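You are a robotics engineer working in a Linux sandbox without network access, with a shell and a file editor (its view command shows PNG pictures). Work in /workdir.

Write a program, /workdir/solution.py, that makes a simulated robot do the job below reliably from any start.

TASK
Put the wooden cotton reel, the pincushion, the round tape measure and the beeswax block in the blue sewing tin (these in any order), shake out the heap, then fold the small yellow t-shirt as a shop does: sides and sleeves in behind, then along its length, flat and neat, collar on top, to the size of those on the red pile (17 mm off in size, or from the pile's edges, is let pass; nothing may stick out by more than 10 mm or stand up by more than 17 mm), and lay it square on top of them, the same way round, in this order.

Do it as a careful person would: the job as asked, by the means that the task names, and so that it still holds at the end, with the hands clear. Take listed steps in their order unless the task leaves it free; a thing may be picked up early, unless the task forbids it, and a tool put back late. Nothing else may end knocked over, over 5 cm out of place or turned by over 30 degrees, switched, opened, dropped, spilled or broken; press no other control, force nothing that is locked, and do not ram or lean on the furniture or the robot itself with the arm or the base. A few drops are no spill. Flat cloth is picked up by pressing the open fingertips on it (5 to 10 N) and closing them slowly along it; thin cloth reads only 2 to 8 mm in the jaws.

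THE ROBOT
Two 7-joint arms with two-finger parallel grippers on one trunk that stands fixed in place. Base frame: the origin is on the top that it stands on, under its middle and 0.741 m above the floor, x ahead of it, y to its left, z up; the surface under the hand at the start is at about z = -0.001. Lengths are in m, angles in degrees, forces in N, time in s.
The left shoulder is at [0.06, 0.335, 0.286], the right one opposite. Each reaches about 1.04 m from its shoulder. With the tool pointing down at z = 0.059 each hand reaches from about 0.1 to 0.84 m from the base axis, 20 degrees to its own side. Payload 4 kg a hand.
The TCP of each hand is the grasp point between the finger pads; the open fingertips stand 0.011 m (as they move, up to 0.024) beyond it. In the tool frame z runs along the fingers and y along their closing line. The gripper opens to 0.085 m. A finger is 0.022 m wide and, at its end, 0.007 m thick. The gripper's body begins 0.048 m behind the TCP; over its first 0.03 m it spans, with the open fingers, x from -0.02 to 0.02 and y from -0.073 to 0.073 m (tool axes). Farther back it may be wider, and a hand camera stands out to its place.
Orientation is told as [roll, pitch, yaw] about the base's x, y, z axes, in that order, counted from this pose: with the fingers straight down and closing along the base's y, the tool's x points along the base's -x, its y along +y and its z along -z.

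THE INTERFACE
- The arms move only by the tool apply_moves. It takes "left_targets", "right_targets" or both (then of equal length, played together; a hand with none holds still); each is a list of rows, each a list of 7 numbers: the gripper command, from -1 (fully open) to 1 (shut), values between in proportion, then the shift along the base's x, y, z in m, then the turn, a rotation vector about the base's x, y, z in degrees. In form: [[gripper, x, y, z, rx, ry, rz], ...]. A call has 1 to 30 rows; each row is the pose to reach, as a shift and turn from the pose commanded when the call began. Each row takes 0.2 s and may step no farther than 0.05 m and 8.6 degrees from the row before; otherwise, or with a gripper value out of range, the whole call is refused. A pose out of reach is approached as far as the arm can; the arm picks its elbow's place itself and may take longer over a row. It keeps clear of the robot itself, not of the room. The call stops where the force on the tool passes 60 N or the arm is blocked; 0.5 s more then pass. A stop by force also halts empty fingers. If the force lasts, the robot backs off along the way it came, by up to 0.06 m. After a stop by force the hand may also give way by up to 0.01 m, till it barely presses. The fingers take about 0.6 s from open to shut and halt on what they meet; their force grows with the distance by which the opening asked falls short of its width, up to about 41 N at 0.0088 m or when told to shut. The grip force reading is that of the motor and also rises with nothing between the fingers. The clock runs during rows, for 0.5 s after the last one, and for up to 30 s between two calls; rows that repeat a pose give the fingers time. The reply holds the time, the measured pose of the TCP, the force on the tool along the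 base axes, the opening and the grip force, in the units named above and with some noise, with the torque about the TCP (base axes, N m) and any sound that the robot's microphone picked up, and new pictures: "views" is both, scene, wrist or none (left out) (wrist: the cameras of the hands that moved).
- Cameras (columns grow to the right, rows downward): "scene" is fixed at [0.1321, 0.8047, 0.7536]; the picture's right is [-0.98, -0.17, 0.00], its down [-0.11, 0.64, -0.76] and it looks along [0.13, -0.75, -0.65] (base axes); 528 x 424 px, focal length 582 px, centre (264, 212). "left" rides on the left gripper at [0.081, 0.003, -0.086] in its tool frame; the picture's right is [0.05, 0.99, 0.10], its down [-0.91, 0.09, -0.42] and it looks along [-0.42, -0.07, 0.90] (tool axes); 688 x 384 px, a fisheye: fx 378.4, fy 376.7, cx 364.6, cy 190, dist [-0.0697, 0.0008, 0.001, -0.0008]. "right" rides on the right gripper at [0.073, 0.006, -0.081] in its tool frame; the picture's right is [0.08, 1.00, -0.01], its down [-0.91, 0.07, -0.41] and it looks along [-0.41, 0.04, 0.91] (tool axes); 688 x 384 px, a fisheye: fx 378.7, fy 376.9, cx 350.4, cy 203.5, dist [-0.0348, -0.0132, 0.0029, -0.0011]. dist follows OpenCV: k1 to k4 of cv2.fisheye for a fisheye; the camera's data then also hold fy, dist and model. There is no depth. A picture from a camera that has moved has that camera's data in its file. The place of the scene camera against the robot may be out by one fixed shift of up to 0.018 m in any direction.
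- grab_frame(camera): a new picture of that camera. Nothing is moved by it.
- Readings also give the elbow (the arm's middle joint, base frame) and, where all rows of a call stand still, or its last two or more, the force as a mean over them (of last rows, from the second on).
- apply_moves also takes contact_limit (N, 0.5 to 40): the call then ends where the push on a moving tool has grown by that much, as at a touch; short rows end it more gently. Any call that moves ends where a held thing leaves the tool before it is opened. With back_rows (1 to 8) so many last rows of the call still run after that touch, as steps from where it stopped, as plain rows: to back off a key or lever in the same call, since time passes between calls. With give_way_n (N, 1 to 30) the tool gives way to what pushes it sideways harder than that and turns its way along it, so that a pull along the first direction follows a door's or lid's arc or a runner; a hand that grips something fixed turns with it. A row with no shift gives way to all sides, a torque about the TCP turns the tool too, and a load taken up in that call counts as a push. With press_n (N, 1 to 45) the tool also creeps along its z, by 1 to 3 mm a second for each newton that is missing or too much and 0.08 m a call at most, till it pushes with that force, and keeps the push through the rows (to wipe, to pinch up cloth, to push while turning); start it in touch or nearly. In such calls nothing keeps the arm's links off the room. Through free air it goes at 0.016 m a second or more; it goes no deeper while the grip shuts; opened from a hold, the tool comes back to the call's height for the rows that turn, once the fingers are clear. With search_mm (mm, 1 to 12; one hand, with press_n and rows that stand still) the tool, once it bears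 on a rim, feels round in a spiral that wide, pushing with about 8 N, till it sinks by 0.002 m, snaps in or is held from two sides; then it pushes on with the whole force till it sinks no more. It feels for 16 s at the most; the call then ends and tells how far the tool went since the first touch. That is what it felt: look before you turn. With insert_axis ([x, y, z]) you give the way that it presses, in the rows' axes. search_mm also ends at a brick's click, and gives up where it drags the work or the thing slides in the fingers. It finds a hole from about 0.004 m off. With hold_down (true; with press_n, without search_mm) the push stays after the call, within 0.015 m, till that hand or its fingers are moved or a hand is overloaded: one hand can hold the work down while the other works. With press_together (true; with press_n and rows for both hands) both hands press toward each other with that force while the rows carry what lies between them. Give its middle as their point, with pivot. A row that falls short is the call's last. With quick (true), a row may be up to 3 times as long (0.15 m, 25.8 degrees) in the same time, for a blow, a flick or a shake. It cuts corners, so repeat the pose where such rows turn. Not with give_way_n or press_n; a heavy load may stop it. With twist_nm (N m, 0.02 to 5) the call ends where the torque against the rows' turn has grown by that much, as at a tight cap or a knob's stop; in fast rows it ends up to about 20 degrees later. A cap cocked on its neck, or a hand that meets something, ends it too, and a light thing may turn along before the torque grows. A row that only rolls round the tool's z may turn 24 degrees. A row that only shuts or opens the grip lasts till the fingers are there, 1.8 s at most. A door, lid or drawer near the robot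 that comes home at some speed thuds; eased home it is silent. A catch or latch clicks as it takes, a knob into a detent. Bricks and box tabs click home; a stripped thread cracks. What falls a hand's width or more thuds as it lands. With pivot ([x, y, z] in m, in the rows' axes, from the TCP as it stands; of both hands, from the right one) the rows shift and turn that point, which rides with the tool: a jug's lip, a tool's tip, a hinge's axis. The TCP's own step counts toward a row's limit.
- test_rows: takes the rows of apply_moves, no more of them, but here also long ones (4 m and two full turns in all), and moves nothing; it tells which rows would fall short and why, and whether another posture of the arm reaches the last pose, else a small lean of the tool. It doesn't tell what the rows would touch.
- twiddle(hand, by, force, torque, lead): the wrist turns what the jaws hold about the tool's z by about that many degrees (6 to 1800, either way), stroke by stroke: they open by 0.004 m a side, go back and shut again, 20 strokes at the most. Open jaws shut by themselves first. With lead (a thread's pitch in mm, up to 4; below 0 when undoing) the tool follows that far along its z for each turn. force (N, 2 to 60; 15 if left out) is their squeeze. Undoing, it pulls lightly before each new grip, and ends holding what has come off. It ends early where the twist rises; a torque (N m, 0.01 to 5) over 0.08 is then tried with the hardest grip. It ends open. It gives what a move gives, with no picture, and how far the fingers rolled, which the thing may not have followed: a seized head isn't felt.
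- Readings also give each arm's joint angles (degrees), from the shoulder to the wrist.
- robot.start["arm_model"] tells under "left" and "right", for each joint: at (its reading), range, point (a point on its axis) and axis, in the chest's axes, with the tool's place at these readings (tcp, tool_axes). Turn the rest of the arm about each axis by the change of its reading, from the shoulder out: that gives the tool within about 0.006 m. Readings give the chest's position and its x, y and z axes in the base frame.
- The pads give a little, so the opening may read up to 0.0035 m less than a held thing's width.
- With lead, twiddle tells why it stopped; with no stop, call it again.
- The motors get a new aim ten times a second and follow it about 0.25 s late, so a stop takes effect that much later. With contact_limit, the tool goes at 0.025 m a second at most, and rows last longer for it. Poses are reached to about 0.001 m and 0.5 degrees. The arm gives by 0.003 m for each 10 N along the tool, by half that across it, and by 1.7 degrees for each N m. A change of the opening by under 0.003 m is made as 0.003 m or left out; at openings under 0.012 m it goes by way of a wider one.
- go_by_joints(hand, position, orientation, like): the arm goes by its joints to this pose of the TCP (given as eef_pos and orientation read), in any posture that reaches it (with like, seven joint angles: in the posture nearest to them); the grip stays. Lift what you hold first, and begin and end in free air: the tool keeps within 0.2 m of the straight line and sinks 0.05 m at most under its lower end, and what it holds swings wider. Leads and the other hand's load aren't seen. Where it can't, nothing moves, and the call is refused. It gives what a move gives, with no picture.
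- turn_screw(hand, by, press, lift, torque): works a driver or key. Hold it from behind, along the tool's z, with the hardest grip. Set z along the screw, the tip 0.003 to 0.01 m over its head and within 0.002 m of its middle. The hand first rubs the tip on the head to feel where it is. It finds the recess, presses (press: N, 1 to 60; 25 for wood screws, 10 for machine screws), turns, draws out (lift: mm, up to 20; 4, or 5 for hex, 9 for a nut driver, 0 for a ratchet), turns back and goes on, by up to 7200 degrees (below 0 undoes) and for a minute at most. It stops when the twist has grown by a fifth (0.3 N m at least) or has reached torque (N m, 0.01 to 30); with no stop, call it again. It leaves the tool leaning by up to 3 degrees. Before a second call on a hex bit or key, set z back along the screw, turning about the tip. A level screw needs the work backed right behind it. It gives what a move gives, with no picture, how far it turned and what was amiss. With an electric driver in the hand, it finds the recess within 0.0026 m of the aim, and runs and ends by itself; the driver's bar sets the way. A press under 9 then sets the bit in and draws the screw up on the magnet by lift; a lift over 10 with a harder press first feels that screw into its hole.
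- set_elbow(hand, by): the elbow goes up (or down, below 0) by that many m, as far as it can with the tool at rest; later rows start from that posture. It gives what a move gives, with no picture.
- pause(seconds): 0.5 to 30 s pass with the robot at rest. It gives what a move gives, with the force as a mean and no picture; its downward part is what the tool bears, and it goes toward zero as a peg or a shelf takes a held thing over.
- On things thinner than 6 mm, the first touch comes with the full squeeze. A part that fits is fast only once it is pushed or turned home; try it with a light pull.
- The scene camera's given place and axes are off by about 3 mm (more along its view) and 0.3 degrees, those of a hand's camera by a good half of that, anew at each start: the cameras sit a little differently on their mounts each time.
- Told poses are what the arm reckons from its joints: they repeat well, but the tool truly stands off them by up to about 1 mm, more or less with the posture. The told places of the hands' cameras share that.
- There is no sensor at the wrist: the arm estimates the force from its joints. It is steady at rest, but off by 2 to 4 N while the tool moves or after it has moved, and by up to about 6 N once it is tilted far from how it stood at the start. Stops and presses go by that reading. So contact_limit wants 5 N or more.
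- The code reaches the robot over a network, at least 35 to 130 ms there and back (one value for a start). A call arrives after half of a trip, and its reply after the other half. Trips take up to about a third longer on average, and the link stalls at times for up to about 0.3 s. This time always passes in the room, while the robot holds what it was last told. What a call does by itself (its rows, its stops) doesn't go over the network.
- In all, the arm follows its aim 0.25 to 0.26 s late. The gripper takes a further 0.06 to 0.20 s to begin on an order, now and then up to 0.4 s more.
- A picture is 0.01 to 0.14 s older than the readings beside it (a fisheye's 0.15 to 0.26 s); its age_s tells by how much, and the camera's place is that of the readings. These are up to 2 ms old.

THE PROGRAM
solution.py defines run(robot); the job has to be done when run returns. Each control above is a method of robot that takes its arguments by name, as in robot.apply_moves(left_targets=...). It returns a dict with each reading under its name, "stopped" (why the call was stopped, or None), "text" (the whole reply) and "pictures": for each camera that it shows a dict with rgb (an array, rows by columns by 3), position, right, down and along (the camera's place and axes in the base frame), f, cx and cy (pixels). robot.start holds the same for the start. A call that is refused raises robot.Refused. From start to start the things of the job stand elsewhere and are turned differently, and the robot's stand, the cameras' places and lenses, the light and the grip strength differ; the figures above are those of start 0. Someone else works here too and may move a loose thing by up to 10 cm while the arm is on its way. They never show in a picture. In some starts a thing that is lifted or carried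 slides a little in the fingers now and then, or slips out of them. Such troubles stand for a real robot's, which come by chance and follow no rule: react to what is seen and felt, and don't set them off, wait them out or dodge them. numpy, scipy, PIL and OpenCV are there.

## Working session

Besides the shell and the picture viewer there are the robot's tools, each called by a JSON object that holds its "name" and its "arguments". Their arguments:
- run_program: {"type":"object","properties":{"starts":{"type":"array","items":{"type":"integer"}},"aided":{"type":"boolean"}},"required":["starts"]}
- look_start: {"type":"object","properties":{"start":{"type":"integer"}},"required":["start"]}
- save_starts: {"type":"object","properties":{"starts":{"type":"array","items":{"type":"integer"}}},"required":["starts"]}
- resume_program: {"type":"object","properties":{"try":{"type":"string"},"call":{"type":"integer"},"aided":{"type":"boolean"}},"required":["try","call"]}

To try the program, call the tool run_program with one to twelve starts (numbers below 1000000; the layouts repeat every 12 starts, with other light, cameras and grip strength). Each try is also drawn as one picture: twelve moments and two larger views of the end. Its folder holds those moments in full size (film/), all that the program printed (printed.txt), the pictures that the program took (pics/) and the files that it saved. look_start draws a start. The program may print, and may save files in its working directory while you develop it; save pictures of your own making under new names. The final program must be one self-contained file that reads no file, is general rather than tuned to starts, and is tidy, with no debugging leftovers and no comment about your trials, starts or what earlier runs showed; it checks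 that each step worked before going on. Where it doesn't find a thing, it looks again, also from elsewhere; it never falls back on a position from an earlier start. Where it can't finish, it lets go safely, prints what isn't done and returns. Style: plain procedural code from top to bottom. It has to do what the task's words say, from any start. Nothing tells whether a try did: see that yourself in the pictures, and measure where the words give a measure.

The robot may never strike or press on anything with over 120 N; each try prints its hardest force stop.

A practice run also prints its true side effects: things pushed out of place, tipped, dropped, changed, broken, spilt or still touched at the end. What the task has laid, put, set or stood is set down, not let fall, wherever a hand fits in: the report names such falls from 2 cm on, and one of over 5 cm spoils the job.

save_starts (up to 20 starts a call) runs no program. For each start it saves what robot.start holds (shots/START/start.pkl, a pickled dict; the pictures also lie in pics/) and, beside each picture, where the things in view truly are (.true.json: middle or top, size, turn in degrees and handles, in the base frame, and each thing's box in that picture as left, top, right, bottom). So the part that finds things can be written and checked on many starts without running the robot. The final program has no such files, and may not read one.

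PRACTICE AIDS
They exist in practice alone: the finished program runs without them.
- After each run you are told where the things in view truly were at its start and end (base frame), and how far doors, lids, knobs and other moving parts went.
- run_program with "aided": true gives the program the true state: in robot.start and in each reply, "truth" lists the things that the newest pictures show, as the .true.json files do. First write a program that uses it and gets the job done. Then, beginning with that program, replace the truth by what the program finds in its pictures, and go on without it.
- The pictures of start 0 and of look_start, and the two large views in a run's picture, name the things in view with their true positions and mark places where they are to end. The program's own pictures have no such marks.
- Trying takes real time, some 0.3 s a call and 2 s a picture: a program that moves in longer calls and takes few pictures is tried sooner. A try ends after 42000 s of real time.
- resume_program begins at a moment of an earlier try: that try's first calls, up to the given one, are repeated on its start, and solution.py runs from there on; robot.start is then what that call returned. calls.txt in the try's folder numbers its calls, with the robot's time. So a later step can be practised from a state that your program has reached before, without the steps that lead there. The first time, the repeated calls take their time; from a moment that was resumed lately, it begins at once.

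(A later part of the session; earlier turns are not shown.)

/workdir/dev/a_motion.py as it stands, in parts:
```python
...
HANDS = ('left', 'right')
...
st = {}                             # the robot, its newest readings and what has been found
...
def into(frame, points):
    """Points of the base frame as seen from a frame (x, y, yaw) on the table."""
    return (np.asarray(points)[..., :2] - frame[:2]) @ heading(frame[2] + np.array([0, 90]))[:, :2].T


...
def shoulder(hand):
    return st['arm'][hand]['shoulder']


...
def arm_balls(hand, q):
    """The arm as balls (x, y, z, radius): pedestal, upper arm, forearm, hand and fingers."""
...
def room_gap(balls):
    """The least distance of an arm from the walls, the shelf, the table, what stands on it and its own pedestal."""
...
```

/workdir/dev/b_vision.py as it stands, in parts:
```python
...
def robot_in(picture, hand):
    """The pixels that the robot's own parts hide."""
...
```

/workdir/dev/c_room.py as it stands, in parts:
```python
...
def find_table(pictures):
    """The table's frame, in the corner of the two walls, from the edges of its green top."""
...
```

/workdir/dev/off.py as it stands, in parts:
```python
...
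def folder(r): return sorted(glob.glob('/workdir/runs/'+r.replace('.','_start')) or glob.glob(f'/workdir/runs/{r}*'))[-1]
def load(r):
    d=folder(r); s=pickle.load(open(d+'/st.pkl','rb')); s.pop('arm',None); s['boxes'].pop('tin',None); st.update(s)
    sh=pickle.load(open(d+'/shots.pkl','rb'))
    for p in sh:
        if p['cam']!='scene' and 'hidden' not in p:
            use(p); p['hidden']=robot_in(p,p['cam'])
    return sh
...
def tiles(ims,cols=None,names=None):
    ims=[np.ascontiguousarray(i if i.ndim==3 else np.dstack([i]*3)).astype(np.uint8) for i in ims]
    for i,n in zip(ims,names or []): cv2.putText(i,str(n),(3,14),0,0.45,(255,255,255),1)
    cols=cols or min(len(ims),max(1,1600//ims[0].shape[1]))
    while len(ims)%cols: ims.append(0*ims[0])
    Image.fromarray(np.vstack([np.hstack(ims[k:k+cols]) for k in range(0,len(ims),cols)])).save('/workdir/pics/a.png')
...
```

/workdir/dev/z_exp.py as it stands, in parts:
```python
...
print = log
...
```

```bash
cd /workdir; cat dev/b_vision.py; ls runs/043*; head -12 runs/043.43/calls.txt 2>/dev/null | cut -c1-400
```

```text
# ---------------------------------------------------------------- pictures

CELL, REACH = 0.002, 0.4            # a pixel of a map of the table, and how far a map reaches from its middle


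def project(picture, points):
    """Where points of the base frame lie in a hand camera's picture."""
    offset = np.asarray(points) - picture['position']
    x, y, z = offset @ picture['right'], offset @ picture['down'], offset @ picture['along']
    radius = np.hypot(x, y) + 1e-9
    angle = np.minimum(np.arctan2(radius, z), 1.35)
    scale = angle * np.polyval([*picture['dist'][::-1], 1], angle * angle) / radius
    return np.stack([picture['cx'] + picture['f'] * x * scale, picture['cy'] + picture['fy'] * y * scale], -1)


def rays(picture, pixels):
    """The directions in which a hand camera sees these pixels."""
    flat = (np.asarray(pixels, float) - [picture['cx'], picture['cy']]) / [picture['f'], picture['fy']]
    angle = length(flat)
    for _ in range(8):
        angle = length(flat) / np.polyval([*picture['dist'][::-1], 1], angle * angle)
    across = unit(flat) @ np.array([picture['right'], picture['down']])
    return across * np.sin(angle)[..., None] + np.cos(angle)[..., None] * picture['along']


def on_level(picture, pixels, height):
    """Where these pixels lie if they are at this height above the table."""
    directions = rays(picture, pixels)
    return picture['position'] + directions * (st['table_z'] + height - picture['position'][2]) / np.minimum(directions[..., 2:], -0.01)


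def robot_in(picture, hand):
    """The pixels that the robot's own parts hide."""
    hidden = np.zeros(picture['rgb'].shape[:2], np.uint8)
    tip, axes = pose(hand)
    half = jaw(hand) / 2
    for side in (-1, 1):
        finger = [(x, side * y, z) for x in (-0.014, 0.014) for y, z in
                  ((half - 0.002, 0.002), (half + 0.01, 0.002), (half - 0.002, -0.055), (half + 0.024, -0.05))]
        knuckle = [(x, side * y, z) for x in (-0.022, 0.022) for y, z in
                   ((half - 0.002, -0.04), (half + 0.022, -0.04), (0, -0.1), (half + 0.035, -0.1))]
        for part in (finger, knuckle):
            cv2.fillConvexPoly(hidden, cv2.convexHull(project(picture, tip + part @ axes.T).astype(np.int32)), 1)
    links = [arm_balls(hand, joints(hand))[:12], arm_balls(OTHER[hand], joints(OTHER[hand]))]
    balls = np.vstack([MAST, *links, *((link[1:] + link[:-1]) / 2 for link in links)])
    sight = unit(balls[:, :3] - picture['position'])
    across = unit(np.cross(sight, [0.3, 0.5, 0.8]))
    rings = heading(np.arange(0, 360, 30))[:, :2] @ np.stack([across, np.cross(sight, across)], 1)
    for ring in project(picture, balls[:, None, :3] + rings * (balls[:, None, 3:] + 0.008))[sight @ picture['along'] > 0.2]:
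        cv2.fillConvexPoly(hidden, ring.astype(np.int32), 1)
    return hidden > 0


def look(hand):
    """A new picture from a hand's camera."""
    picture = dict(st['robot'].grab_frame(camera=hand)['pictures'][hand])
    picture['hidden'] = robot_in(picture, hand)
    return picture


def colours(picture):
    return np.moveaxis(cv2.GaussianBlur(picture['rgb'].astype(np.float32), (0, 0), 0.8) + 1, -1, 0)


def yellowness(picture):
    red, green, blue = colours(picture)
    return (np.minimum(red, green) - blue) / (np.maximum(red, green) + 40)


def redness(picture):
    red, green, _ = colours(picture)
    return 4 * (red - green) / (red + green)


def greenness(picture):
    red, green, blue = colours(picture)
    return 2.5 * (green - (red + blue) / 2 - np.maximum(np.maximum(red, blue) - green, 0)) / green


def blueness(picture):
    red, green, blue = colours(picture)
    return 3 * (blue - np.maximum(red, green)) / blue


def whiteness(picture):
    return colours(picture).min(0) / 100 - 0.8


def creaminess(picture):
    red, green, blue = colours(picture)
    return np.minimum(red, green) / 100 - 0.7 - np.maximum(blue - green, 0) / 50


def not_table(picture):
    return 3 * np.maximum.reduce([redness(picture), blueness(picture), 3 * yellowness(picture) - 0.4]) - 0.3


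def grid(reach, cell):
    steps = cell * np.arange(-round(reach / cell), round(reach / cell) + 1)
    return np.stack(np.meshgrid(steps, steps, indexing='ij'), -1)


def sample(picture, values, points):
    """The values that a picture has at a grid of points, and how well it shows each of them."""
    pixels = project(picture, points).astype(np.float32)
    clear = cv2.distanceTransform(np.pad(~picture['hidden'][1:-1, 1:-1], 1).astype(np.uint8), cv2.DIST_L2, 3)
    steep = np.clip(unit(picture['position'] - points)[..., 2], 0, 1)
    weight = cv2.remap(np.clip((clear - 1) / 10, 0, 1), pixels, None, cv2.INTER_LINEAR) * steep ** 6
    return cv2.remap(values.astype(np.float32), pixels, None, cv2.INTER_LINEAR), weight


def from_above(pictures, measure, frame, reach, height):
    """A map round a frame of what `measure` finds in the pictures, and where the map is known."""
    points = out_of(frame, grid(reach, CELL), height)
    values, weights = np.moveaxis([sample(picture, measure(picture), points) for picture in pictures], 1, 0)
    return (values * weights).sum(0) / (weights.sum(0) + 1e-9), weights.sum(0) > 1e-4


def read_cameras(start):
    """Each hand camera's data in its tool's frame, counted from the fingertips."""
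    st['camera'] = {}
    for hand in HANDS:
        picture, (tip, axes) = start['pictures'][hand], pose(hand)
        st['camera'][hand] = dict(picture, position=(picture['position'] - tip) @ axes,
                                  **{key: picture[key] @ axes for key in ('right', 'down', 'along')})


def in_sight(hand, q, points):
    """For each posture, which points the camera would see above the fingers and past the other arm and the mast."""
    camera, (tip, axes, _, _) = st['camera'][hand], kinematics(hand, q)
    pixels = project(camera, (points - tip[:, None]) @ axes)
    lowest = project(camera, [0.014, 0, 0])[1] - 6
    framed = (pixels > 8).all(-1) & (pixels < [camera['rgb'].shape[1] - 8, lowest]).all(-1)
    eye = (tip + axes @ camera['position'])[:, None]
    balls = np.vstack([MAST, arm_balls(OTHER[hand], joints(OTHER[hand])), arm_balls(hand, joints(hand))[:5]])
    to_balls, sight = balls[:, :3] - eye, points - eye
    along = np.clip(unit(sight) @ np.swapaxes(to_balls, 1, 2), 0, length(sight)[..., None])
    return framed & ((to_balls ** 2).sum(-1)[:, None] - along ** 2 > (balls[:, 3] + 0.012) ** 2).all(-1), sight


def view(points, heights=(0.42, 0.52, 0.6), most=2, enough=0.98, steep=1):
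    """Pictures by the empty hands that together show these points; with more `steep`, from straighter above."""
    pictures, wanted = [], np.ones(len(points), bool)
    while len(pictures) < most and wanted.mean() > 1 - enough:
        middle, choices = points[wanted].mean(0), []
        aside = np.vstack([np.zeros(3), *(far * heading(np.arange(0, 360, 45)) for far in (0.1, 0.22))])
        eyes = np.array([at(middle + shift, height) for shift in aside for height in heights for _ in range(12)])
        for hand in (hand for hand in HANDS if not holds(hand)):
            camera, other = st['camera'][hand], arm_balls(OTHER[hand], joints(OTHER[hand]))
            axes = np.tile([tool(facing) for facing in st['table'][2] + np.arange(0, 360, 30)], (len(eyes) // 12, 1, 1))
            swing = np.cross(axes @ rays(camera, [camera['cx'], 0.68 * camera['cy']]), unit(middle - eyes))
            axes = turn(unit(swing) * np.degrees(np.arcsin(length(swing)))[:, None]) @ axes
            q, there = postures(hand, eyes - axes @ camera['position'], axes, 0)
            cost = strain(hand, q, there, other) + np.abs(q - joints(hand)).max(1) / 60
            q, cost = np.vstack([joints(hand), q[cost < BARRED]]), np.r_[-1, cost[cost < BARRED]]
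            seen, sight = in_sight(hand, q, points)
            cost += 40 * (1 - seen * np.abs(unit(sight)[..., 2]) ** steep)[:, wanted].mean(1) + 10 * length(sight).mean(1)
            for i in np.argsort(cost)[:24]:
                direct = is_free(hand, joint_line(joints(hand), q[i]), other, (0, 0)).all()
                choices.append((cost[i] - 6 * direct, hand, q[i], seen[i]))
        for _, hand, q, seen in sorted(choices, key=lambda choice: choice[0]):
            if pictures and not (seen & wanted).any():
                return pictures
            if go_to_posture(hand, q):
                break
        pictures.append(look(hand))
        wanted &= ~in_sight(hand, joints(hand)[None], points)[0][0]
    return pictures


def disc(radius):
    return cv2.getStructuringElement(cv2.MORPH_ELLIPSE, (2 * radius + 1, 2 * radius + 1))


def outline_of(mask):
    """The outline of a map's largest blob, anticlockwise from above, in the map's frame; None if there is none."""
    contours, _ = cv2.findContours(mask.astype(np.uint8), cv2.RETR_EXTERNAL, cv2.CHAIN_APPROX_NONE)
    if not contours:
        return None
    return (max(contours, key=cv2.contourArea)[:, 0, ::-1] - (len(mask) - 1) / 2) * CELL


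def area(outline):
    return cv2.contourArea(outline.astype(np.float32))


def filled(outline, reach=REACH):
    mask = np.zeros((int(2 * reach / CELL + 1.5),) * 2, np.uint8)
    return cv2.fillPoly(mask, [np.round((np.asarray(outline)[:, ::-1] + reach) / CELL).astype(np.int32)], 1) > 0


def overlap(first, second):
    """The share that two outlines have in common."""
    first, second = filled(first), filled(second)
    return (first & second).sum() / max((first | second).sum(), 1)


def best_fit(outline, shape, most):
    """The frame, turned by no more than `most`, in which an outline is most like a shape."""
    middle, own = (grid(REACH, CELL)[filled(points)].mean(0) for points in (outline, shape))
    return max((shifted(np.r_[middle, yaw], *-own) for yaw in range(-most, most + 1, 3)), key=lambda frame: _overlap(into(frame, outline), shape))
runs/043_start12:
calls.txt
film
film.png
out.txt
pics
printed.txt
shots.pkl
solution.py
st.pkl

runs/043_start13:
calls.txt
film
film.png
out.txt
pics
printed.txt
shots.pkl
solution.py
st.pkl

runs/043_start14:
calls.txt
film
film.png
out.txt
pics
printed.txt
shots.pkl
solution.py
st.pkl

runs/043_start15:
calls.txt
film
film.png
out.txt
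pics
printed.txt
shots.pkl
solution.py
st.pkl

runs/043_start16:
calls.txt
film
film.png
out.txt
pics
printed.txt
shots.pkl
solution.py
st.pkl

runs/043_start17:
calls.txt
film
film.png
out.txt
pics
printed.txt
shots.pkl
solution.py
st.pkl

runs/043_start18:
calls.txt
film
film.png
out.txt
pics
printed.txt
shots.pkl
solution.py
st.pkl

runs/043_start20:
calls.txt
film
film.png
out.txt
pics
printed.txt
shots.pkl
solution.py
st.pkl

runs/043_start21:
calls.txt
film
film.png
out.txt
pics
printed.txt
shots.pkl
solution.py
st.pkl

runs/043_start22:
calls.txt
film
film.png
out.txt
pics
printed.txt
shots.pkl
solution.py
st.pkl

runs/043_start23:
calls.txt
film
film.png
out.txt
pics
printed.txt
shots.pkl
solution.py
st.pkl

runs/043_start43:
calls.txt
film
film.png
out.txt
pics
printed.txt
shots.pkl
solution.py
st.pkl
```

```bash
cd /workdir; head -14 runs/043_start43/calls.txt | cut -c1-500; head -30 runs/043_start43/out.txt | cut -c1-400; cat runs/043_start43/printed.txt; echo; cat runs/043_start21/printed.txt; grep -n -i "stop" runs/043_start21/out.txt | grep -i go_by | cut -c1-500;  grep -n -i "stop" runs/043_start43/out.txt | grep -i go_by | cut -c1-500; cat dev/z_dev.py
```

```text
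1 2.0 s go_by_joints
2 2.0 s grab_frame
3 7.4 s go_by_joints
4 7.4 s grab_frame
5 10.0 s go_by_joints
6 19.8 s go_by_joints
7 19.9 s grab_frame
8 23.2 s go_by_joints
9 23.3 s grab_frame
10 24.8 s go_by_joints
11 25.0 s grab_frame
12 26.2 s go_by_joints
13 26.2 s grab_frame
14 30.2 s go_by_joints
## variant {'wide': {'left': 0.12, 'right': 0.1}, 'high': 0.15, 'more': (0.003, 0.005), 'ys': (-0.068, 0.068), 'deep': 0.04, 'tries': 2, 'stretch': 0.007, 'mirror': 0, 'final': 0.03, 'aside': 0.007, 'lift': 0.1} (43, -0.004)
[1] go_by 1s t 2.0 +2.0 | r [ 0.25  -0.175  0.444] lean 4 gap 0.0851 F [2.2, 0.7, 0.0] q [43, -10, -1, 86, 3, 102, 146]
[2] snap#0 right  top 0.107 open 0.21 own [[0.237, -0.208, -0.003], [0.174, -0.169, -0.003], [0.196, -0.05, -0.003], [0.167, -0.257, -0.003]] neck [0.117, -0.091, 0.002]
[3] go_by 3s t 7.4 +5.4 | r [ 0.297 -0.103  0.51 ] lean 13 gap 0.0851 F [0.3, -1.5, 0.3] q [47, -4, -2, 69, 6, 103, 57]
[4] snap#1 right  top 0.107 open 0.21 own [[0.237, -0.208, -0.003], [0.174, -0.169, -0.003], [0.196, -0.05, -0.003], [0.167, -0.257, -0.003]] neck [0.117, -0.091, 0.002]
[5] go_by 2s t 10.0 +2.6 | r [ 0.411 -0.025  0.522] lean 20 gap 0.0851 F [0.2, -0.8, 1.2] q [45, 10, 0, 55, 6, 96, 31]
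    !! the right wrist leant on something, up to 41 N
    !! stopped (right hand): the force on the tool passed its limit at 60 N (the readings are from after the stop); the commanded pose is now the measured one
Trouble with finding the things: the right arm was stopped on its way
[6] go_by 6s t 19.8 +9.8 | l [ 0.262 -0.023  0.416] lean 36 gap 0.0851 F [2.1, 1.7, 0.5] q [65, -14, 0, 106, 6, 53, 16]
[7] snap#2 left  top 0.107 open 0.21 own [[0.237, -0.208, -0.003], [0.174, -0.169, -0.003], [0.196, -0.05, -0.003], [0.167, -0.257, -0.003]] neck [0.117, -0.091, 0.002]
[8] go_by 2s t 23.2 +3.4 | r [ 0.393 -0.164  0.496] lean 10 gap 0.0851 F [1.5, 1.0, -0.2] q [38, 3, 9, 65, 3, 102, -19]
[9] snap#3 right  top 0.107 open 0.21 own [[0.237, -0.208, -0.003], [0.174, -0.169, -0.003], [0.196, -0.05, -0.003], [0.167, -0.257, -0.003]] neck [0.117, -0.091, 0.002]
[10] go_by 1s t 24.8 +1.6 | r [ 0.454 -0.123  0.508] lean 16 gap 0.0851 F [0.5, -0.7, 0.3] q [38, 10, 9, 56, 4, 99, -20]
    !! the right wrist leant on something, up to 52 N
    !! stopped (right hand): the arm was blocked (hand on something outside); the commanded pose is now the measured one
Trouble with finding the things: the right arm was stopped on its way
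[11] snap#4 left  top 0.107 open 0.21 own [[0.237, -0.208, -0.003], [0.174, -0.169, -0.003], [0.196, -0.05, -0.003], [0.167, -0.257, -0.003]] neck [0.117, -0.091, 0.002]
[12] go_by 1s t 26.2 +1.4 | r [ 0.393 -0.164  0.496] lean 10 gap 0.0851 F [1.8, 0.4, 0.1] q [37, 3, 8, 65, 3, 102, -19]
    !! the right wrist leant on something, up to 7 N
[13] snap#5 right  top 0.107 open 0.21 own [[0.237, -0.208, -0.003], [0.174, -0.169, -0.003], [0.196, -0.05, -0.003], [0.167, -0.257, -0.003]] neck [0.117, -0.091, 0.002]
[14] go_by 2s t 30.2 +4.0 | l [-0.043  0.288  0.333] lean 6 gap 0.0851 F [-1.4, -0.3, -0.8] q [134, -29, -2, 117, -7, 93, 33]
[15] snap#6 left  top 0.107 open 0.21 own [[0.237, -0.208, -0.003], [0.174, -0.169, -0.003], [0.196, -0.05, -0.003], [0.167, -0.257, -0.003]] neck [0.117, -0.091, 0.002]
[16] go_by 2s t 33.2 +3.0 | l [-0.005  0.254  0.335] lean 3 gap 0.0851 F [-1.0, 1.0, 0.3] q [118, -32, -1, 117, -3, 93, -9]
[17] snap#7 left  top 0.107 open 0.21 own [[0.237, -0.208, -0.003], [0.174, -0.169, -0.003], [0.196, -0.05, -0.003], [0.167, -0.257, -0.003]] neck [0.117, -0.091, 0.002]
[18] go_by 2s t 38.0 +4.8 cpu 2.7 | r [ 0.45  -0.339  0.373] lean 13 gap 0.0851 F [1.0, 0.6, 2.0] q [18, 0, 23, 92, -3, 76, -15]
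[19] go_by 2s t 41.3 +3.3 | r [0.316 0.287 0.146] lean 0 gap 0.0851 F [0.6, 0.1, 1.6] q [68, 58, 1, 38, -1, 84, -58]
[20] apply 1s t 42.6 +1.3 | r [0.318 0.287 0.012] lean 0 gap 0.0196 F [1.7, 0.0, 0.5] q [67, 64, 1, 49, -1, 67, -58]
[21] apply 2s t 45.5 +2.9 | r [ 0.318  0.287 -0.004] lean 0 gap 0.0199 F [0.6, -1.1, 7.1] q [67, 66, 1, 49, -1, 65, -58]
[22] apply 2s t 48.5 +3.0 | r [ 0.318  0.287 -0.004] lean 0 gap 0.0199 F [0.7, -1.0, 7.1] q [67, 66, 1, 49, -1, 65, -58]



# ======== development harness
import builtins, pickle, time, traceback
np.set_printoptions(precision=3, suppress=True, linewidth=200)
DEV = dict(n=0, shots=[], log=[], t0=time.time(), cpu=time.process_time())
def log(*a):
    with open('out.txt', 'a') as f: builtins.print(*a, file=f)
def keep():
    DEV.setdefault('states', {})[DEV['n']] = pickle.dumps({k: v for k, v in st.items() if k not in ('robot', 'now', 'arm')})
_command = command
def command(name, **arguments):
    t = time.time(); t0 = st['now']['t']; cpu = time.process_time() - DEV['cpu']
    r = _command(name, **arguments)
    DEV['n'] += 1; DEV['cpu'] = time.process_time()
    hands = [h for h in HANDS if h + '_targets' in arguments or arguments.get('hand') == h]
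    s = f"[{DEV['n']}] {name[:5]} {time.time()-t:.0f}s t {r['t']} +{r['t']-t0:.1f}" + (f' cpu {cpu:.1f}' if cpu > 0.5 else '')
    for h in hands: s += f" | {h[0]} {pose(h)[0]} lean {np.degrees(np.arccos(min(1,-pose(h)[1][2,2]))):.0f} gap {r[h+'_finger_gap']} F {r[h+'_ft_force']} q {[round(x) for x in r[h+'_joint angles']]}"
    log(s)
    for l in r['text'].split('\n'):
        if l and not l.startswith(('t:', 'left_', 'right_', 'chest', 'left joints allow', 'right joints allow', 'truth', 'hardest', 'stops so')): log('    !!', l[:200])
    return r
def snap(*cams, tag=''):
    for c in cams:
        r = st['robot'].grab_frame(camera=c)
        DEV['n'] += 1
        DEV['shots'].append(dict(r['pictures'][c], cam=c, tag=tag, call=DEV['n'], truth=r.get('truth'), gap=dict(st['gap']), reading={k: v for k, v in st['now'].items() if k not in ('pictures', 'text', 'truth')}))
        tr = [x for x in r.get('truth') or [] if 'yellow' in x['name']]
        if tr: DEV['shirt'] = tr[0]
        log(f"[{DEV['n']}] snap#{len(DEV['shots'])-1} {c} {tag}", *[f"top {x['top_z']} open {x['lies_open']} own {x['own_corners']} neck {x['neck']}" for x in tr[:1] if c == cams[-1]])
    return DEV['shots'][-1]
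def look(hand):
    p = snap(hand); p['hidden'] = robot_in(p, hand); return p
_view = view
def view(points, *args, **options):
    ps = _view(points, *args, **options)
    for p in ps: p.update(group=DEV['n'], mid=points.mean(0), level=max(0.008, points[0, 2] - st['table_z']))
    return ps
def dev_finish():
    pickle.dump(DEV['shots'], open('shots.pkl', 'wb'))
    pickle.dump({k: v for k, v in st.items() if k not in ('robot', 'now')}, open('st.pkl', 'wb'))
    log('real total', round(time.time() - DEV['t0']))
def run(robot):
    st.update(robot=robot, now=robot.start, boxes={})
    st['gap'] = {h: (0.0 if jaw(h) < 0.02 else jaw(h)) for h in HANDS}
    read_arms(robot.start if 'arm_model' in robot.start else ARM0)
    read_cameras(robot.start if robot.start['t'] == 0 else {'pictures': {h: snap(h) for h in HANDS}})
    try: main()
    except Exception: log(traceback.format_exc())
    finally: dev_finish()
def why(best):
    for hand, q in best['q'].items():
        b = arm_balls(hand, q); o = arm_balls(OTHER[hand], best['q'][OTHER[hand]]) if OTHER[hand] in best['q'] else arm_balls(OTHER[hand], joints(OTHER[hand]))[:5]
        miss = length(kinematics(hand, q)[0] - [p for p, _ in best['path'][hand]])
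        for k, (s, g, og, jr) in enumerate(zip(strain(hand, q, miss < 0.002, o), room_gap(b), ball_gap(b, o), joint_room(hand, q))):
            if s > 8: log(f'why {hand[0]}{k}/{len(q)} s {s:.0f} room {g:.3f} other {og:.3f} joint {jr:.0f} miss {miss[k]:.3f}', q[k].round().astype(int), best['path'][hand][k][0])
```

```bash
cd /workdir; cat dev/off.py; grep -n -B2 -A2 "stopped on its way" runs/043_start21/out.txt | cut -c1-300; echo; grep -h "leant on\|touched\|struck" runs/04[0-3]*/out.txt | sort | uniq -c | sort -rn | head -40; grep -l "leant on" runs/0[34]*/out.txt
```

```text
"""offline access to the solution's functions"""
import sys,pickle,glob,os,json
from PIL import Image
for _f in ('a_motion','b_vision','c_room','d_things','e_cloth','f_pile','g_job','y_params'):
    if os.path.exists(f'/workdir/dev/{_f}.py'): exec(compile(open(f'/workdir/dev/{_f}.py').read(),f'/workdir/dev/{_f}.py','exec'))
np.set_printoptions(precision=3,suppress=True,linewidth=200)
_s=pickle.load(open('/workdir/shots/0/start.pkl','rb')); read_arms(_s)
def folder(r): return sorted(glob.glob('/workdir/runs/'+r.replace('.','_start')) or glob.glob(f'/workdir/runs/{r}*'))[-1]
def load(r):
    d=folder(r); s=pickle.load(open(d+'/st.pkl','rb')); s.pop('arm',None); s['boxes'].pop('tin',None); st.update(s)
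    sh=pickle.load(open(d+'/shots.pkl','rb'))
    for p in sh:
        if p['cam']!='scene' and 'hidden' not in p:
            use(p); p['hidden']=robot_in(p,p['cam'])
    return sh
def use(p):
    st['now']=p['reading']; st['gap']=p.get('gap') or {h:jaw(h) for h in HANDS}
def tiles(ims,cols=None,names=None):
    ims=[np.ascontiguousarray(i if i.ndim==3 else np.dstack([i]*3)).astype(np.uint8) for i in ims]
    for i,n in zip(ims,names or []): cv2.putText(i,str(n),(3,14),0,0.45,(255,255,255),1)
    cols=cols or min(len(ims),max(1,1600//ims[0].shape[1]))
    while len(ims)%cols: ims.append(0*ims[0])
    Image.fromarray(np.vstack([np.hstack(ims[k:k+cols]) for k in range(0,len(ims),cols)])).save('/workdir/pics/a.png')
def rgb_map(ps,frame,reach,h):
    return np.dstack([from_above(ps,lambda p:p['rgb'][...,i],frame,reach,h)[0] for i in range(3)]).astype(np.uint8)
def cloth_at(sh,call,frame,h=0.004,back=6):
    ps=[p for p in sh if call-back<=p['call']<=call]; use(ps[-1]); st['cloth'],known=cloth_map(ps,frame,h); return outline_of(st['cloth'])
_src=open('/workdir/dev/z_dev.py').read(); exec(_src[_src.index('def why'):]); log=print
import re
def groups_of(r):
    sh=load(r); groups=[]; cur=[]
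    for l in open(folder(r)+'/out.txt'):
        if ' apply ' in l or l.startswith('## see_pile'): cur=[]
        m=re.search(r'snap#(\d+)',l)
        if m: cur.append(sh[int(m[1])])
        if l.startswith('## see_cloth') and cur: groups.append(cur); cur=[]
    return groups
def shirt(ps): return [x for p in ps for x in p['truth'] or [] if 'yellow' in x['name']][0]
def T(u,v,h=0): return out_of(st['table'],(u,v),h)
53-    !! stopped (right hand): the arm was blocked (upper arm on something outside); the commanded pose is now the measured one
54-goal {'left': (array([  4.861,  16.431,   0.   , 113.521,   0.002,  50.045,  48.314]), array([0.419, 0.298, 0.154]))} [array([ 97.1, -17.9,  -1.8, 119.9,  -0.4,  78.1,  85.1]), array([ 69.5, -11.9,  -1.8, 114.7,  -0.4,  77.6, 112.7])]
55:Trouble with filling the tin: the right arm was stopped on its way
56-[47] go_by 3s t 121.9 +4.9 | l [0.348 0.259 0.297] lean 8 gap 0.0623 F [-0.5, -1.7, 0.0] q [10, -3, 5, 107, -8, 74, 138]
57-[48] snap#10 left  top 0.104 open 0.21 own [[0.108, 0.073, -0.006], [0.098, 0.146, -0.006], [0.204, 0.205, -0.007], [0.026, 0.096, -0.007]] neck [0.124, 0.24, -0.002]

      3     !! the right upper arm leant on something, up to 5 N
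      2     !! the right upper arm leant on something, up to 57 N
      2     !! the right upper arm leant on something, up to 26 N
      1     !! the right wrist leant on something, up to 7 N
      1     !! the right wrist leant on something, up to 52 N
      1     !! the right wrist leant on something, up to 41 N
      1     !! the right upper arm leant on something, up to 9 N
      1     !! the right upper arm leant on something, up to 8 N
      1     !! the right upper arm leant on something, up to 7 N
      1     !! the right upper arm leant on something, up to 6 N
      1     !! the right upper arm leant on something, up to 55 N
      1     !! the right upper arm leant on something, up to 53 N
      1     !! the right upper arm leant on something, up to 52 N
      1     !! the right upper arm leant on something, up to 20 N
      1     !! the right upper arm leant on something, up to 10 N
runs/032_start19/out.txt
runs/033_start8/out.txt
runs/038_start103/out.txt
runs/038_start107/out.txt
runs/038_start115/out.txt
runs/038_start19/out.txt
runs/043_start13/out.txt
runs/043_start21/out.txt
runs/043_start43/out.txt
```

```bash
cd /workdir; for r in 043_start13 043_start21 033_start8 032_start19 038_start103 038_start107 038_start115 038_start19; do echo == $r; grep -B1 "leant on" runs/$r/out.txt | grep -v "^--" | cut -c1-230 | head -12; done
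```

```text
== 043_start13
[215] go_by 2s t 555.0 +3.7 | r [ 0.148 -0.151  0.283] lean 3 gap 0.0243 F [0.1, 0.4, 0.8] q [57, -13, -1, 118, -3, 77, 26]
    !! the right upper arm leant on something, up to 57 N
[216] go_by 1s t 562.1 +7.1 cpu 4.8 | r [0.136 0.124 0.263] lean 27 gap 0.0243 F [-0.4, 1.4, 0.9] q [60, 21, -1, 92, -29, 71, 24]
    !! the right upper arm leant on something, up to 9 N
[219] go_by 2s t 568.3 +3.4 | r [ 0.132 -0.142  0.283] lean 4 gap 0.0243 F [0.1, 0.4, -0.9] q [61, -13, -2, 118, -4, 77, 24]
    !! the right upper arm leant on something, up to 57 N
[220] go_by 1s t 575.5 +7.2 cpu 4.9 | r [0.117 0.128 0.262] lean 28 gap 0.0243 F [-1.3, 0.6, 1.4] q [63, 21, 0, 92, -29, 71, 24]
    !! the right upper arm leant on something, up to 5 N
[222] go_by 2s t 580.2 +3.2 | r [ 0.135 -0.142  0.282] lean 4 gap 0.0243 F [0.5, 0.2, 0.6] q [62, -13, 0, 118, -3, 77, 25]
    !! the right upper arm leant on something, up to 55 N
[223] go_by 2s t 587.6 +7.4 cpu 5.1 | r [0.12  0.127 0.261] lean 27 gap 0.0243 F [-1.1, 2.1, 1.0] q [64, 21, 1, 92, -29, 71, 25]
    !! the right upper arm leant on something, up to 10 N
== 043_start21
[46] go_by 2s t 117.0 +3.2 | r [ 0.126 -0.123  0.294] lean 0 gap 0.0638 F [-0.1, -2.3, 0.9] q [70, -12, -2, 115, 0, 78, 113]
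    !! the right upper arm leant on something, up to 20 N
== 033_start8
[14] go_by 4s t 57.1 +6.9 | r [ 0.546 -0.338  0.663] lean 93 gap 0.0853 F [-3.9, -0.6, 1.0] q [41, -29, 30, 118, -34, -8, 10]
    !! the right upper arm leant on something, up to 69 N
== 032_start19
[55] go_by 2s t 133.9 +2.5 | l [0.254 0.298 0.235] lean 7 gap 0.0851 F [-1.3, 2.7, 0.3] q [16, -6, 7, 122, 0, 71, 19]
    !! the left upper arm leant on something, up to 238 N
[56] go_by 3s t 139.2 +5.3 | l [-0.062  0.146  0.378] lean 6 gap 0.0851 F [0.7, -0.4, -0.5] q [115, -18, -3, 104, -3, 88, -40]
    !! the left upper arm leant on something, up to 10 N
== 038_start103
[1] go_by 7s t 11.7 +11.7 | l [-0.139  0.17   0.332] lean 15 gap 0.0852 F [1.3, -2.2, -0.2] q [135, -20, -3, 115, -2, 70, 3]
## az 0 touch [134.2  -6.1  -6.4 114.8  -0.5  70.    0.6] [0.0961, 0.359, 0.7041] [0.999 0.269] the left upper arm leant on something, up to 10 N
[2] go_by 1s t 20.1 +1.8 | l [-0.182  0.248  0.332] lean 15 gap 0.0852 F [0.8, -1.1, -0.3] q [155, -20, -3, 115, -2, 70, 3]
## az 20 touch [153.8  -6.4  -6.4 114.7  -0.7  70.1   1.2] [0.1052, 0.346, 0.7038] [0.983 0.27 ] the left upper arm leant on something, up to 30 N
[3] go_by 1s t 35.2 +1.9 | l [-0.185  0.247  0.27 ] lean 2 gap 0.0852 F [-0.5, -0.6, -0.5] q [154, -6, -7, 115, 0, 70, 1]
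    !! the left upper arm leant on something, up to 71 N
[4] go_by 1s t 38.0 +1.9 | l [-0.185  0.247  0.27 ] lean 2 gap 0.0852 F [-0.1, -0.7, -0.9] q [154, -6, -7, 115, 0, 70, 1]
    !! the left upper arm leant on something, up to 73 N
[5] go_by 1s t 40.7 +1.0 | l [-0.184  0.247  0.269] lean 2 gap 0.0852 F [-0.4, -1.0, -0.9] q [154, -6, -7, 115, 0, 70, 1]
    !! the left upper arm leant on something, up to 71 N
[6] go_by 1s t 42.6 +1.0 | l [-0.184  0.246  0.268] lean 2 gap 0.0852 F [-0.5, -0.9, -0.9] q [154, -6, -7, 115, 0, 69, 1]
    !! the left upper arm leant on something, up to 71 N
== 038_start107
[3] go_by 3s t 12.4 +5.2 | l [-0.128  0.206  0.156] lean 25 gap 0.0853 F [0.3, 3.2, 0.0] q [144, 20, -3, 115, 1, 70, -2]
## az 0 touch [140.5  -1.9  -5.6 115.   -0.2  69.9   0.4] [0.0749, 0.3348, 0.7062] [0.993 0.319] the left upper arm leant on something, up to 60 N
[4] go_by 1s t 26.0 +1.8 | l [-0.159  0.278  0.156] lean 25 gap 0.0853 F [0.9, 2.7, -0.2] q [163, 20, -4, 115, 1, 70, -2]
## az 20 touch [159.1  -3.2  -6.7 115.   -0.6  69.9   0.9] [0.085, 0.3341, 0.706] [0.987 0.311] the left upper arm leant on something, up to 69 N
[7] go_by 2s t 51.9 +3.5 | l [0.219 0.297 0.083] lean 20 gap 0.0853 F [-0.6, 0.9, 1.8] q [12, 20, 0, 135, 0, 45, 1]
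## az -135 touch [ 11.5   4.    0.3 135.    0.1  45.   -0.1] [0.0898, 0.3291, 0.706] [0.98 0.31] the left upper arm leant on something, up to 4 N
[8] go_by 2s t 62.4 +2.7 | l [0.196 0.419 0.083] lean 20 gap 0.0853 F [-3.3, 2.3, 2.5] q [-33, 20, 1, 135, 0, 45, 1]
## az -180 touch [-32.8   3.1   0.9 134.7  -0.3  45.5   0.3] [0.0759, 0.3468, 0.7062] [1.002 0.311] the left upper arm leant on something, up to 177 N
[9] go_by 1s t 76.2 +1.1 | l [0.237 0.451 0.139] lean 4 gap 0.0853 F [-0.6, 1.6, 2.6] q [-33, 3, 2, 135, 0, 46, 0]
    !! the left upper arm leant on something, up to 227 N
[10] go_by 2s t 79.6 +2.6 | l [0.235 0.452 0.14 ] lean 4 gap 0.0853 F [-0.9, 0.8, 1.8] q [-34, 3, 2, 134, 0, 46, 1]
    !! the left upper arm leant on something, up to 125 N
== 038_start115
[1] go_by 5s t 7.9 +7.9 | l [-0.14   0.17   0.332] lean 15 gap 0.0853 F [0.1, 0.8, 0.3] q [136, -20, -3, 115, -2, 70, 3]
## az 0 touch [134.6  -5.9  -5.8 114.8  -0.7  70.1   0.9] [0.095, 0.358, 0.7039] [0.999 0.271] the left upper arm leant on something, up to 5 N
[2] go_by 1s t 16.5 +1.7 | l [-0.183  0.249  0.331] lean 15 gap 0.0853 F [0.1, 1.0, 0.9] q [156, -20, -4, 115, -2, 70, 2]
## az 20 touch [153.9  -6.2  -6.2 114.9  -0.8  69.8   1.2] [0.1041, 0.3451, 0.704] [0.983 0.272] the left upper arm leant on something, up to 16 N
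[3] go_by 1s t 25.7 +1.0 | l [-0.186  0.249  0.27 ] lean 1 gap 0.0853 F [0.8, 1.1, 0.2] q [154, -6, -6, 115, -1, 70, 2]
    !! the left upper arm leant on something, up to 88 N
[4] go_by 1s t 27.8 +1.1 | l [-0.185  0.248  0.266] lean 2 gap 0.0853 F [1.1, 1.6, 0.1] q [153, -6, -7, 116, -1, 69, 2]
    !! the left upper arm leant on something, up to 67 N
[5] go_by 1s t 30.9 +1.1 | l [-0.186  0.249  0.265] lean 2 gap 0.0853 F [0.8, 1.4, 0.2] q [153, -6, -7, 116, -1, 69, 1]
    !! the left upper arm leant on something, up to 68 N
[6] go_by 1s t 33.9 +2.0 | l [-0.187  0.249  0.264] lean 2 gap 0.0853 F [-0.6, 1.6, 1.0] q [153, -6, -7, 116, -1, 68, 1]
    !! the left upper arm leant on something, up to 68 N
== 038_start19
[1] go_by 8s t 11.9 +11.9 | l [-0.14   0.17   0.332] lean 15 gap 0.0851 F [-0.2, -0.1, -0.6] q [134, -20, -4, 115, -2, 70, 3]
## az 0 touch [134.7  -5.2  -5.7 115.3  -0.6  69.6   0.8] [0.091, 0.354, 0.7048] [0.998 0.276] the left upper arm leant on something, up to 171 N
[2] go_by 1s t 24.5 +1.1 | l [-0.145  0.175  0.264] lean 1 gap 0.0851 F [0.5, 0.2, 0.5] q [135, -6, -7, 115, -1, 70, 1]
    !! the left upper arm leant on something, up to 230 N
[3] go_by 1s t 31.6 +1.1 | l [-0.144  0.175  0.263] lean 1 gap 0.0851 F [1.1, 0.5, -0.4] q [135, -6, -7, 116, -1, 70, 2]
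    !! the left upper arm leant on something, up to 137 N
[4] go_by 1s t 35.8 +2.2 | l [-0.143  0.176  0.26 ] lean 1 gap 0.0851 F [-0.6, -0.6, 0.2] q [134, -6, -7, 116, 0, 69, 1]
    !! the left upper arm leant on something, up to 121 N
[5] go_by 2s t 42.9 +2.8 | l [-0.14   0.177  0.252] lean 1 gap 0.0851 F [0.2, -0.1, -0.4] q [134, -6, -8, 118, -1, 67, 1]
    !! the left upper arm leant on something, up to 132 N
[6] go_by 2s t 47.2 +2.7 | l [-0.139  0.179  0.246] lean 1 gap 0.0851 F [0.0, 0.0, 0.2] q [134, -6, -8, 119, -1, 66, 1]
    !! the left upper arm leant on something, up to 139 N
```

```bash
cd /workdir; cat > /tmp/c1.py <<'E'
exec(open('dev/off.py').read())
for r,qs in (('043.13',[[57,-13,-1,118,-3,77,26],[61,-13,-2,118,-4,77,24],[62,-13,0,118,-3,77,25]]),('043.21',[[70,-12,-2,115,0,78,113]]),('043.43',[[45,10,0,55,6,96,31],[38,10,9,56,4,99,-20],[38,3,9,65,3,102,-19],[47,-4,-2,69,6,103,57]]),('043.20',[[41,-29,30,118,-34,-8,10]])):
    s=pickle.load(open(folder(r)+'/st.pkl','rb')); s.pop('arm'); st.update(s); st['gap']={h:0.085 for h in HANDS}
    print(r,st['table'],st['table_z'],'shoulders',into(st['table'],shoulder('right')),into(st['table'],shoulder('left')))
    for q in qs:
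        b=arm_balls('right',np.array(q,float))
        print('  ',q,'gap',room_gap(b).round(3))
        for i in (9,13,14): print('      ',i,into(st['table'],b[i,:3]),round(b[i,2]-st['table_z'],3),b[i,3])
E
python3 /tmp/c1.py; ls runs/043_start13/film runs/043_start43/film; ls shots/13 shots/1 shots/1/pics 2>/dev/null
```

```text
043.13 [ 0.747 -0.427 91.25 ] -0.006499817229928574 shoulders [0.112 0.684] [0.772 0.67 ]
   [57, -13, -1, 118, -3, 77, 26] gap -0.031
       9 [0.031 0.733] 0.702 0.062
       13 [0.288 0.572] 0.621 0.052
       14 [0.288 0.575] 0.561 0.045
   [61, -13, -2, 118, -4, 77, 24] gap -0.034
       9 [0.028 0.728] 0.702 0.062
       13 [0.298 0.589] 0.621 0.052
       14 [0.298 0.593] 0.561 0.045
   [62, -13, 0, 118, -3, 77, 25] gap -0.035
       9 [0.027 0.726] 0.702 0.062
       13 [0.295 0.583] 0.621 0.052
       14 [0.295 0.587] 0.562 0.045
043.21 [  0.749  -0.31  101.   ] -0.007899817229928576 shoulders [0.112 0.68 ] [0.76  0.554]
   [70, -12, -2, 115, 0, 78, 113] gap -0.028
       9 [0.034 0.72 ] 0.705 0.062
       13 [0.304 0.577] 0.634 0.052
       14 [0.303 0.577] 0.575 0.045
043.43 [  0.932  -0.244 129.25 ] -0.003899926891893484 shoulders [0.485 0.73 ] [0.996 0.312]
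   [45, 10, 0, 55, 6, 96, 31] gap -0.031
       9 [0.487 0.656] 0.704 0.062
       13 [0.522 0.374] 0.837 0.052
       14 [0.518 0.354] 0.781 0.045
   [38, 10, 9, 56, 4, 99, -20] gap -0.025
       9 [0.478 0.656] 0.704 0.062
       13 [0.437 0.372] 0.832 0.052
       14 [0.429 0.357] 0.775 0.045
   [38, 3, 9, 65, 3, 102, -19] gap 0.026
       9 [0.479 0.707] 0.71 0.062
       13 [0.435 0.419] 0.828 0.052
       14 [0.43  0.409] 0.769 0.045
   [47, -4, -2, 69, 6, 103, 57] gap 0.074
       9 [0.476 0.758] 0.709 0.062
       13 [0.531 0.479] 0.842 0.052
       14 [0.527 0.466] 0.784 0.045
043.20 [ 0.57  -0.674 76.   ] -0.005099817229928572 shoulders [0.211 0.578] [0.851 0.738]
   [41, -29, 30, 118, -34, -8, 10] gap -0.02
       9 [0.042 0.688] 0.66 0.062
       13 [0.199 0.416] 0.65 0.052
       14 [0.222 0.361] 0.653 0.045
runs/043_start13/film:
00_0s.png
01_35s.png
02_61s.png
03_95s.png
04_121s.png
05_158s.png
06_218s.png
07_277s.png
08_350s.png
09_486s.png
10_604s.png
11_711s.png

runs/043_start43/film:
00_0s.png
01_30s.png
02_75s.png
03_99s.png
04_129s.png
05_164s.png
06_264s.png
07_333s.png
08_419s.png
09_550s.png
10_766s.png
11_864s.png
shots/1:
pics
start.pkl

shots/1/pics:
000_left.json
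000_left.png
000_left.true.json
000_right.json
000_right.png
000_right.true.json
000_scene.json
000_scene.png
000_scene.true.json
```

```bash
cd /workdir; cat > /tmp/c2.py <<'E'
exec(open('dev/off.py').read())
sh=load('043.43'); true=st['table'].copy(); print(true)
s=pickle.load(open('shots/43/start.pkl','rb')); st['now']=s; st['gap']={h:0.085 for h in HANDS}; st['table_z']=-0.004
ps=[dict(s['pictures'][h],hidden=robot_in(s['pictures'][h],h)) for h in HANDS]
find_table(ps); print(st['table'])
for grp in ([0],[0,1],[2],[2,3],[4],[4,5],[4,5,6,7]):
    find_table(ps+[sh[i] for i in grp]); print(grp,st['table'])
tiles([p['rgb'] for p in ps+sh[:4]],2)
E
python3 /tmp/c2.py
```

```text
[  0.932  -0.244 129.25 ]
[  0.931  -0.241 129.5  ]
[0] [ 0.299 -0.767 40.25 ]
[0, 1] [ 0.296 -0.767 40.   ]
[2] [  0.933  -0.238 129.75 ]
[2, 3] [ 0.296 -0.767 40.   ]
[4] [  0.932  -0.241 129.5  ]
[4, 5] [  0.932  -0.244 129.25 ]
[4, 5, 6, 7] [  0.932  -0.244 129.25 ]
```

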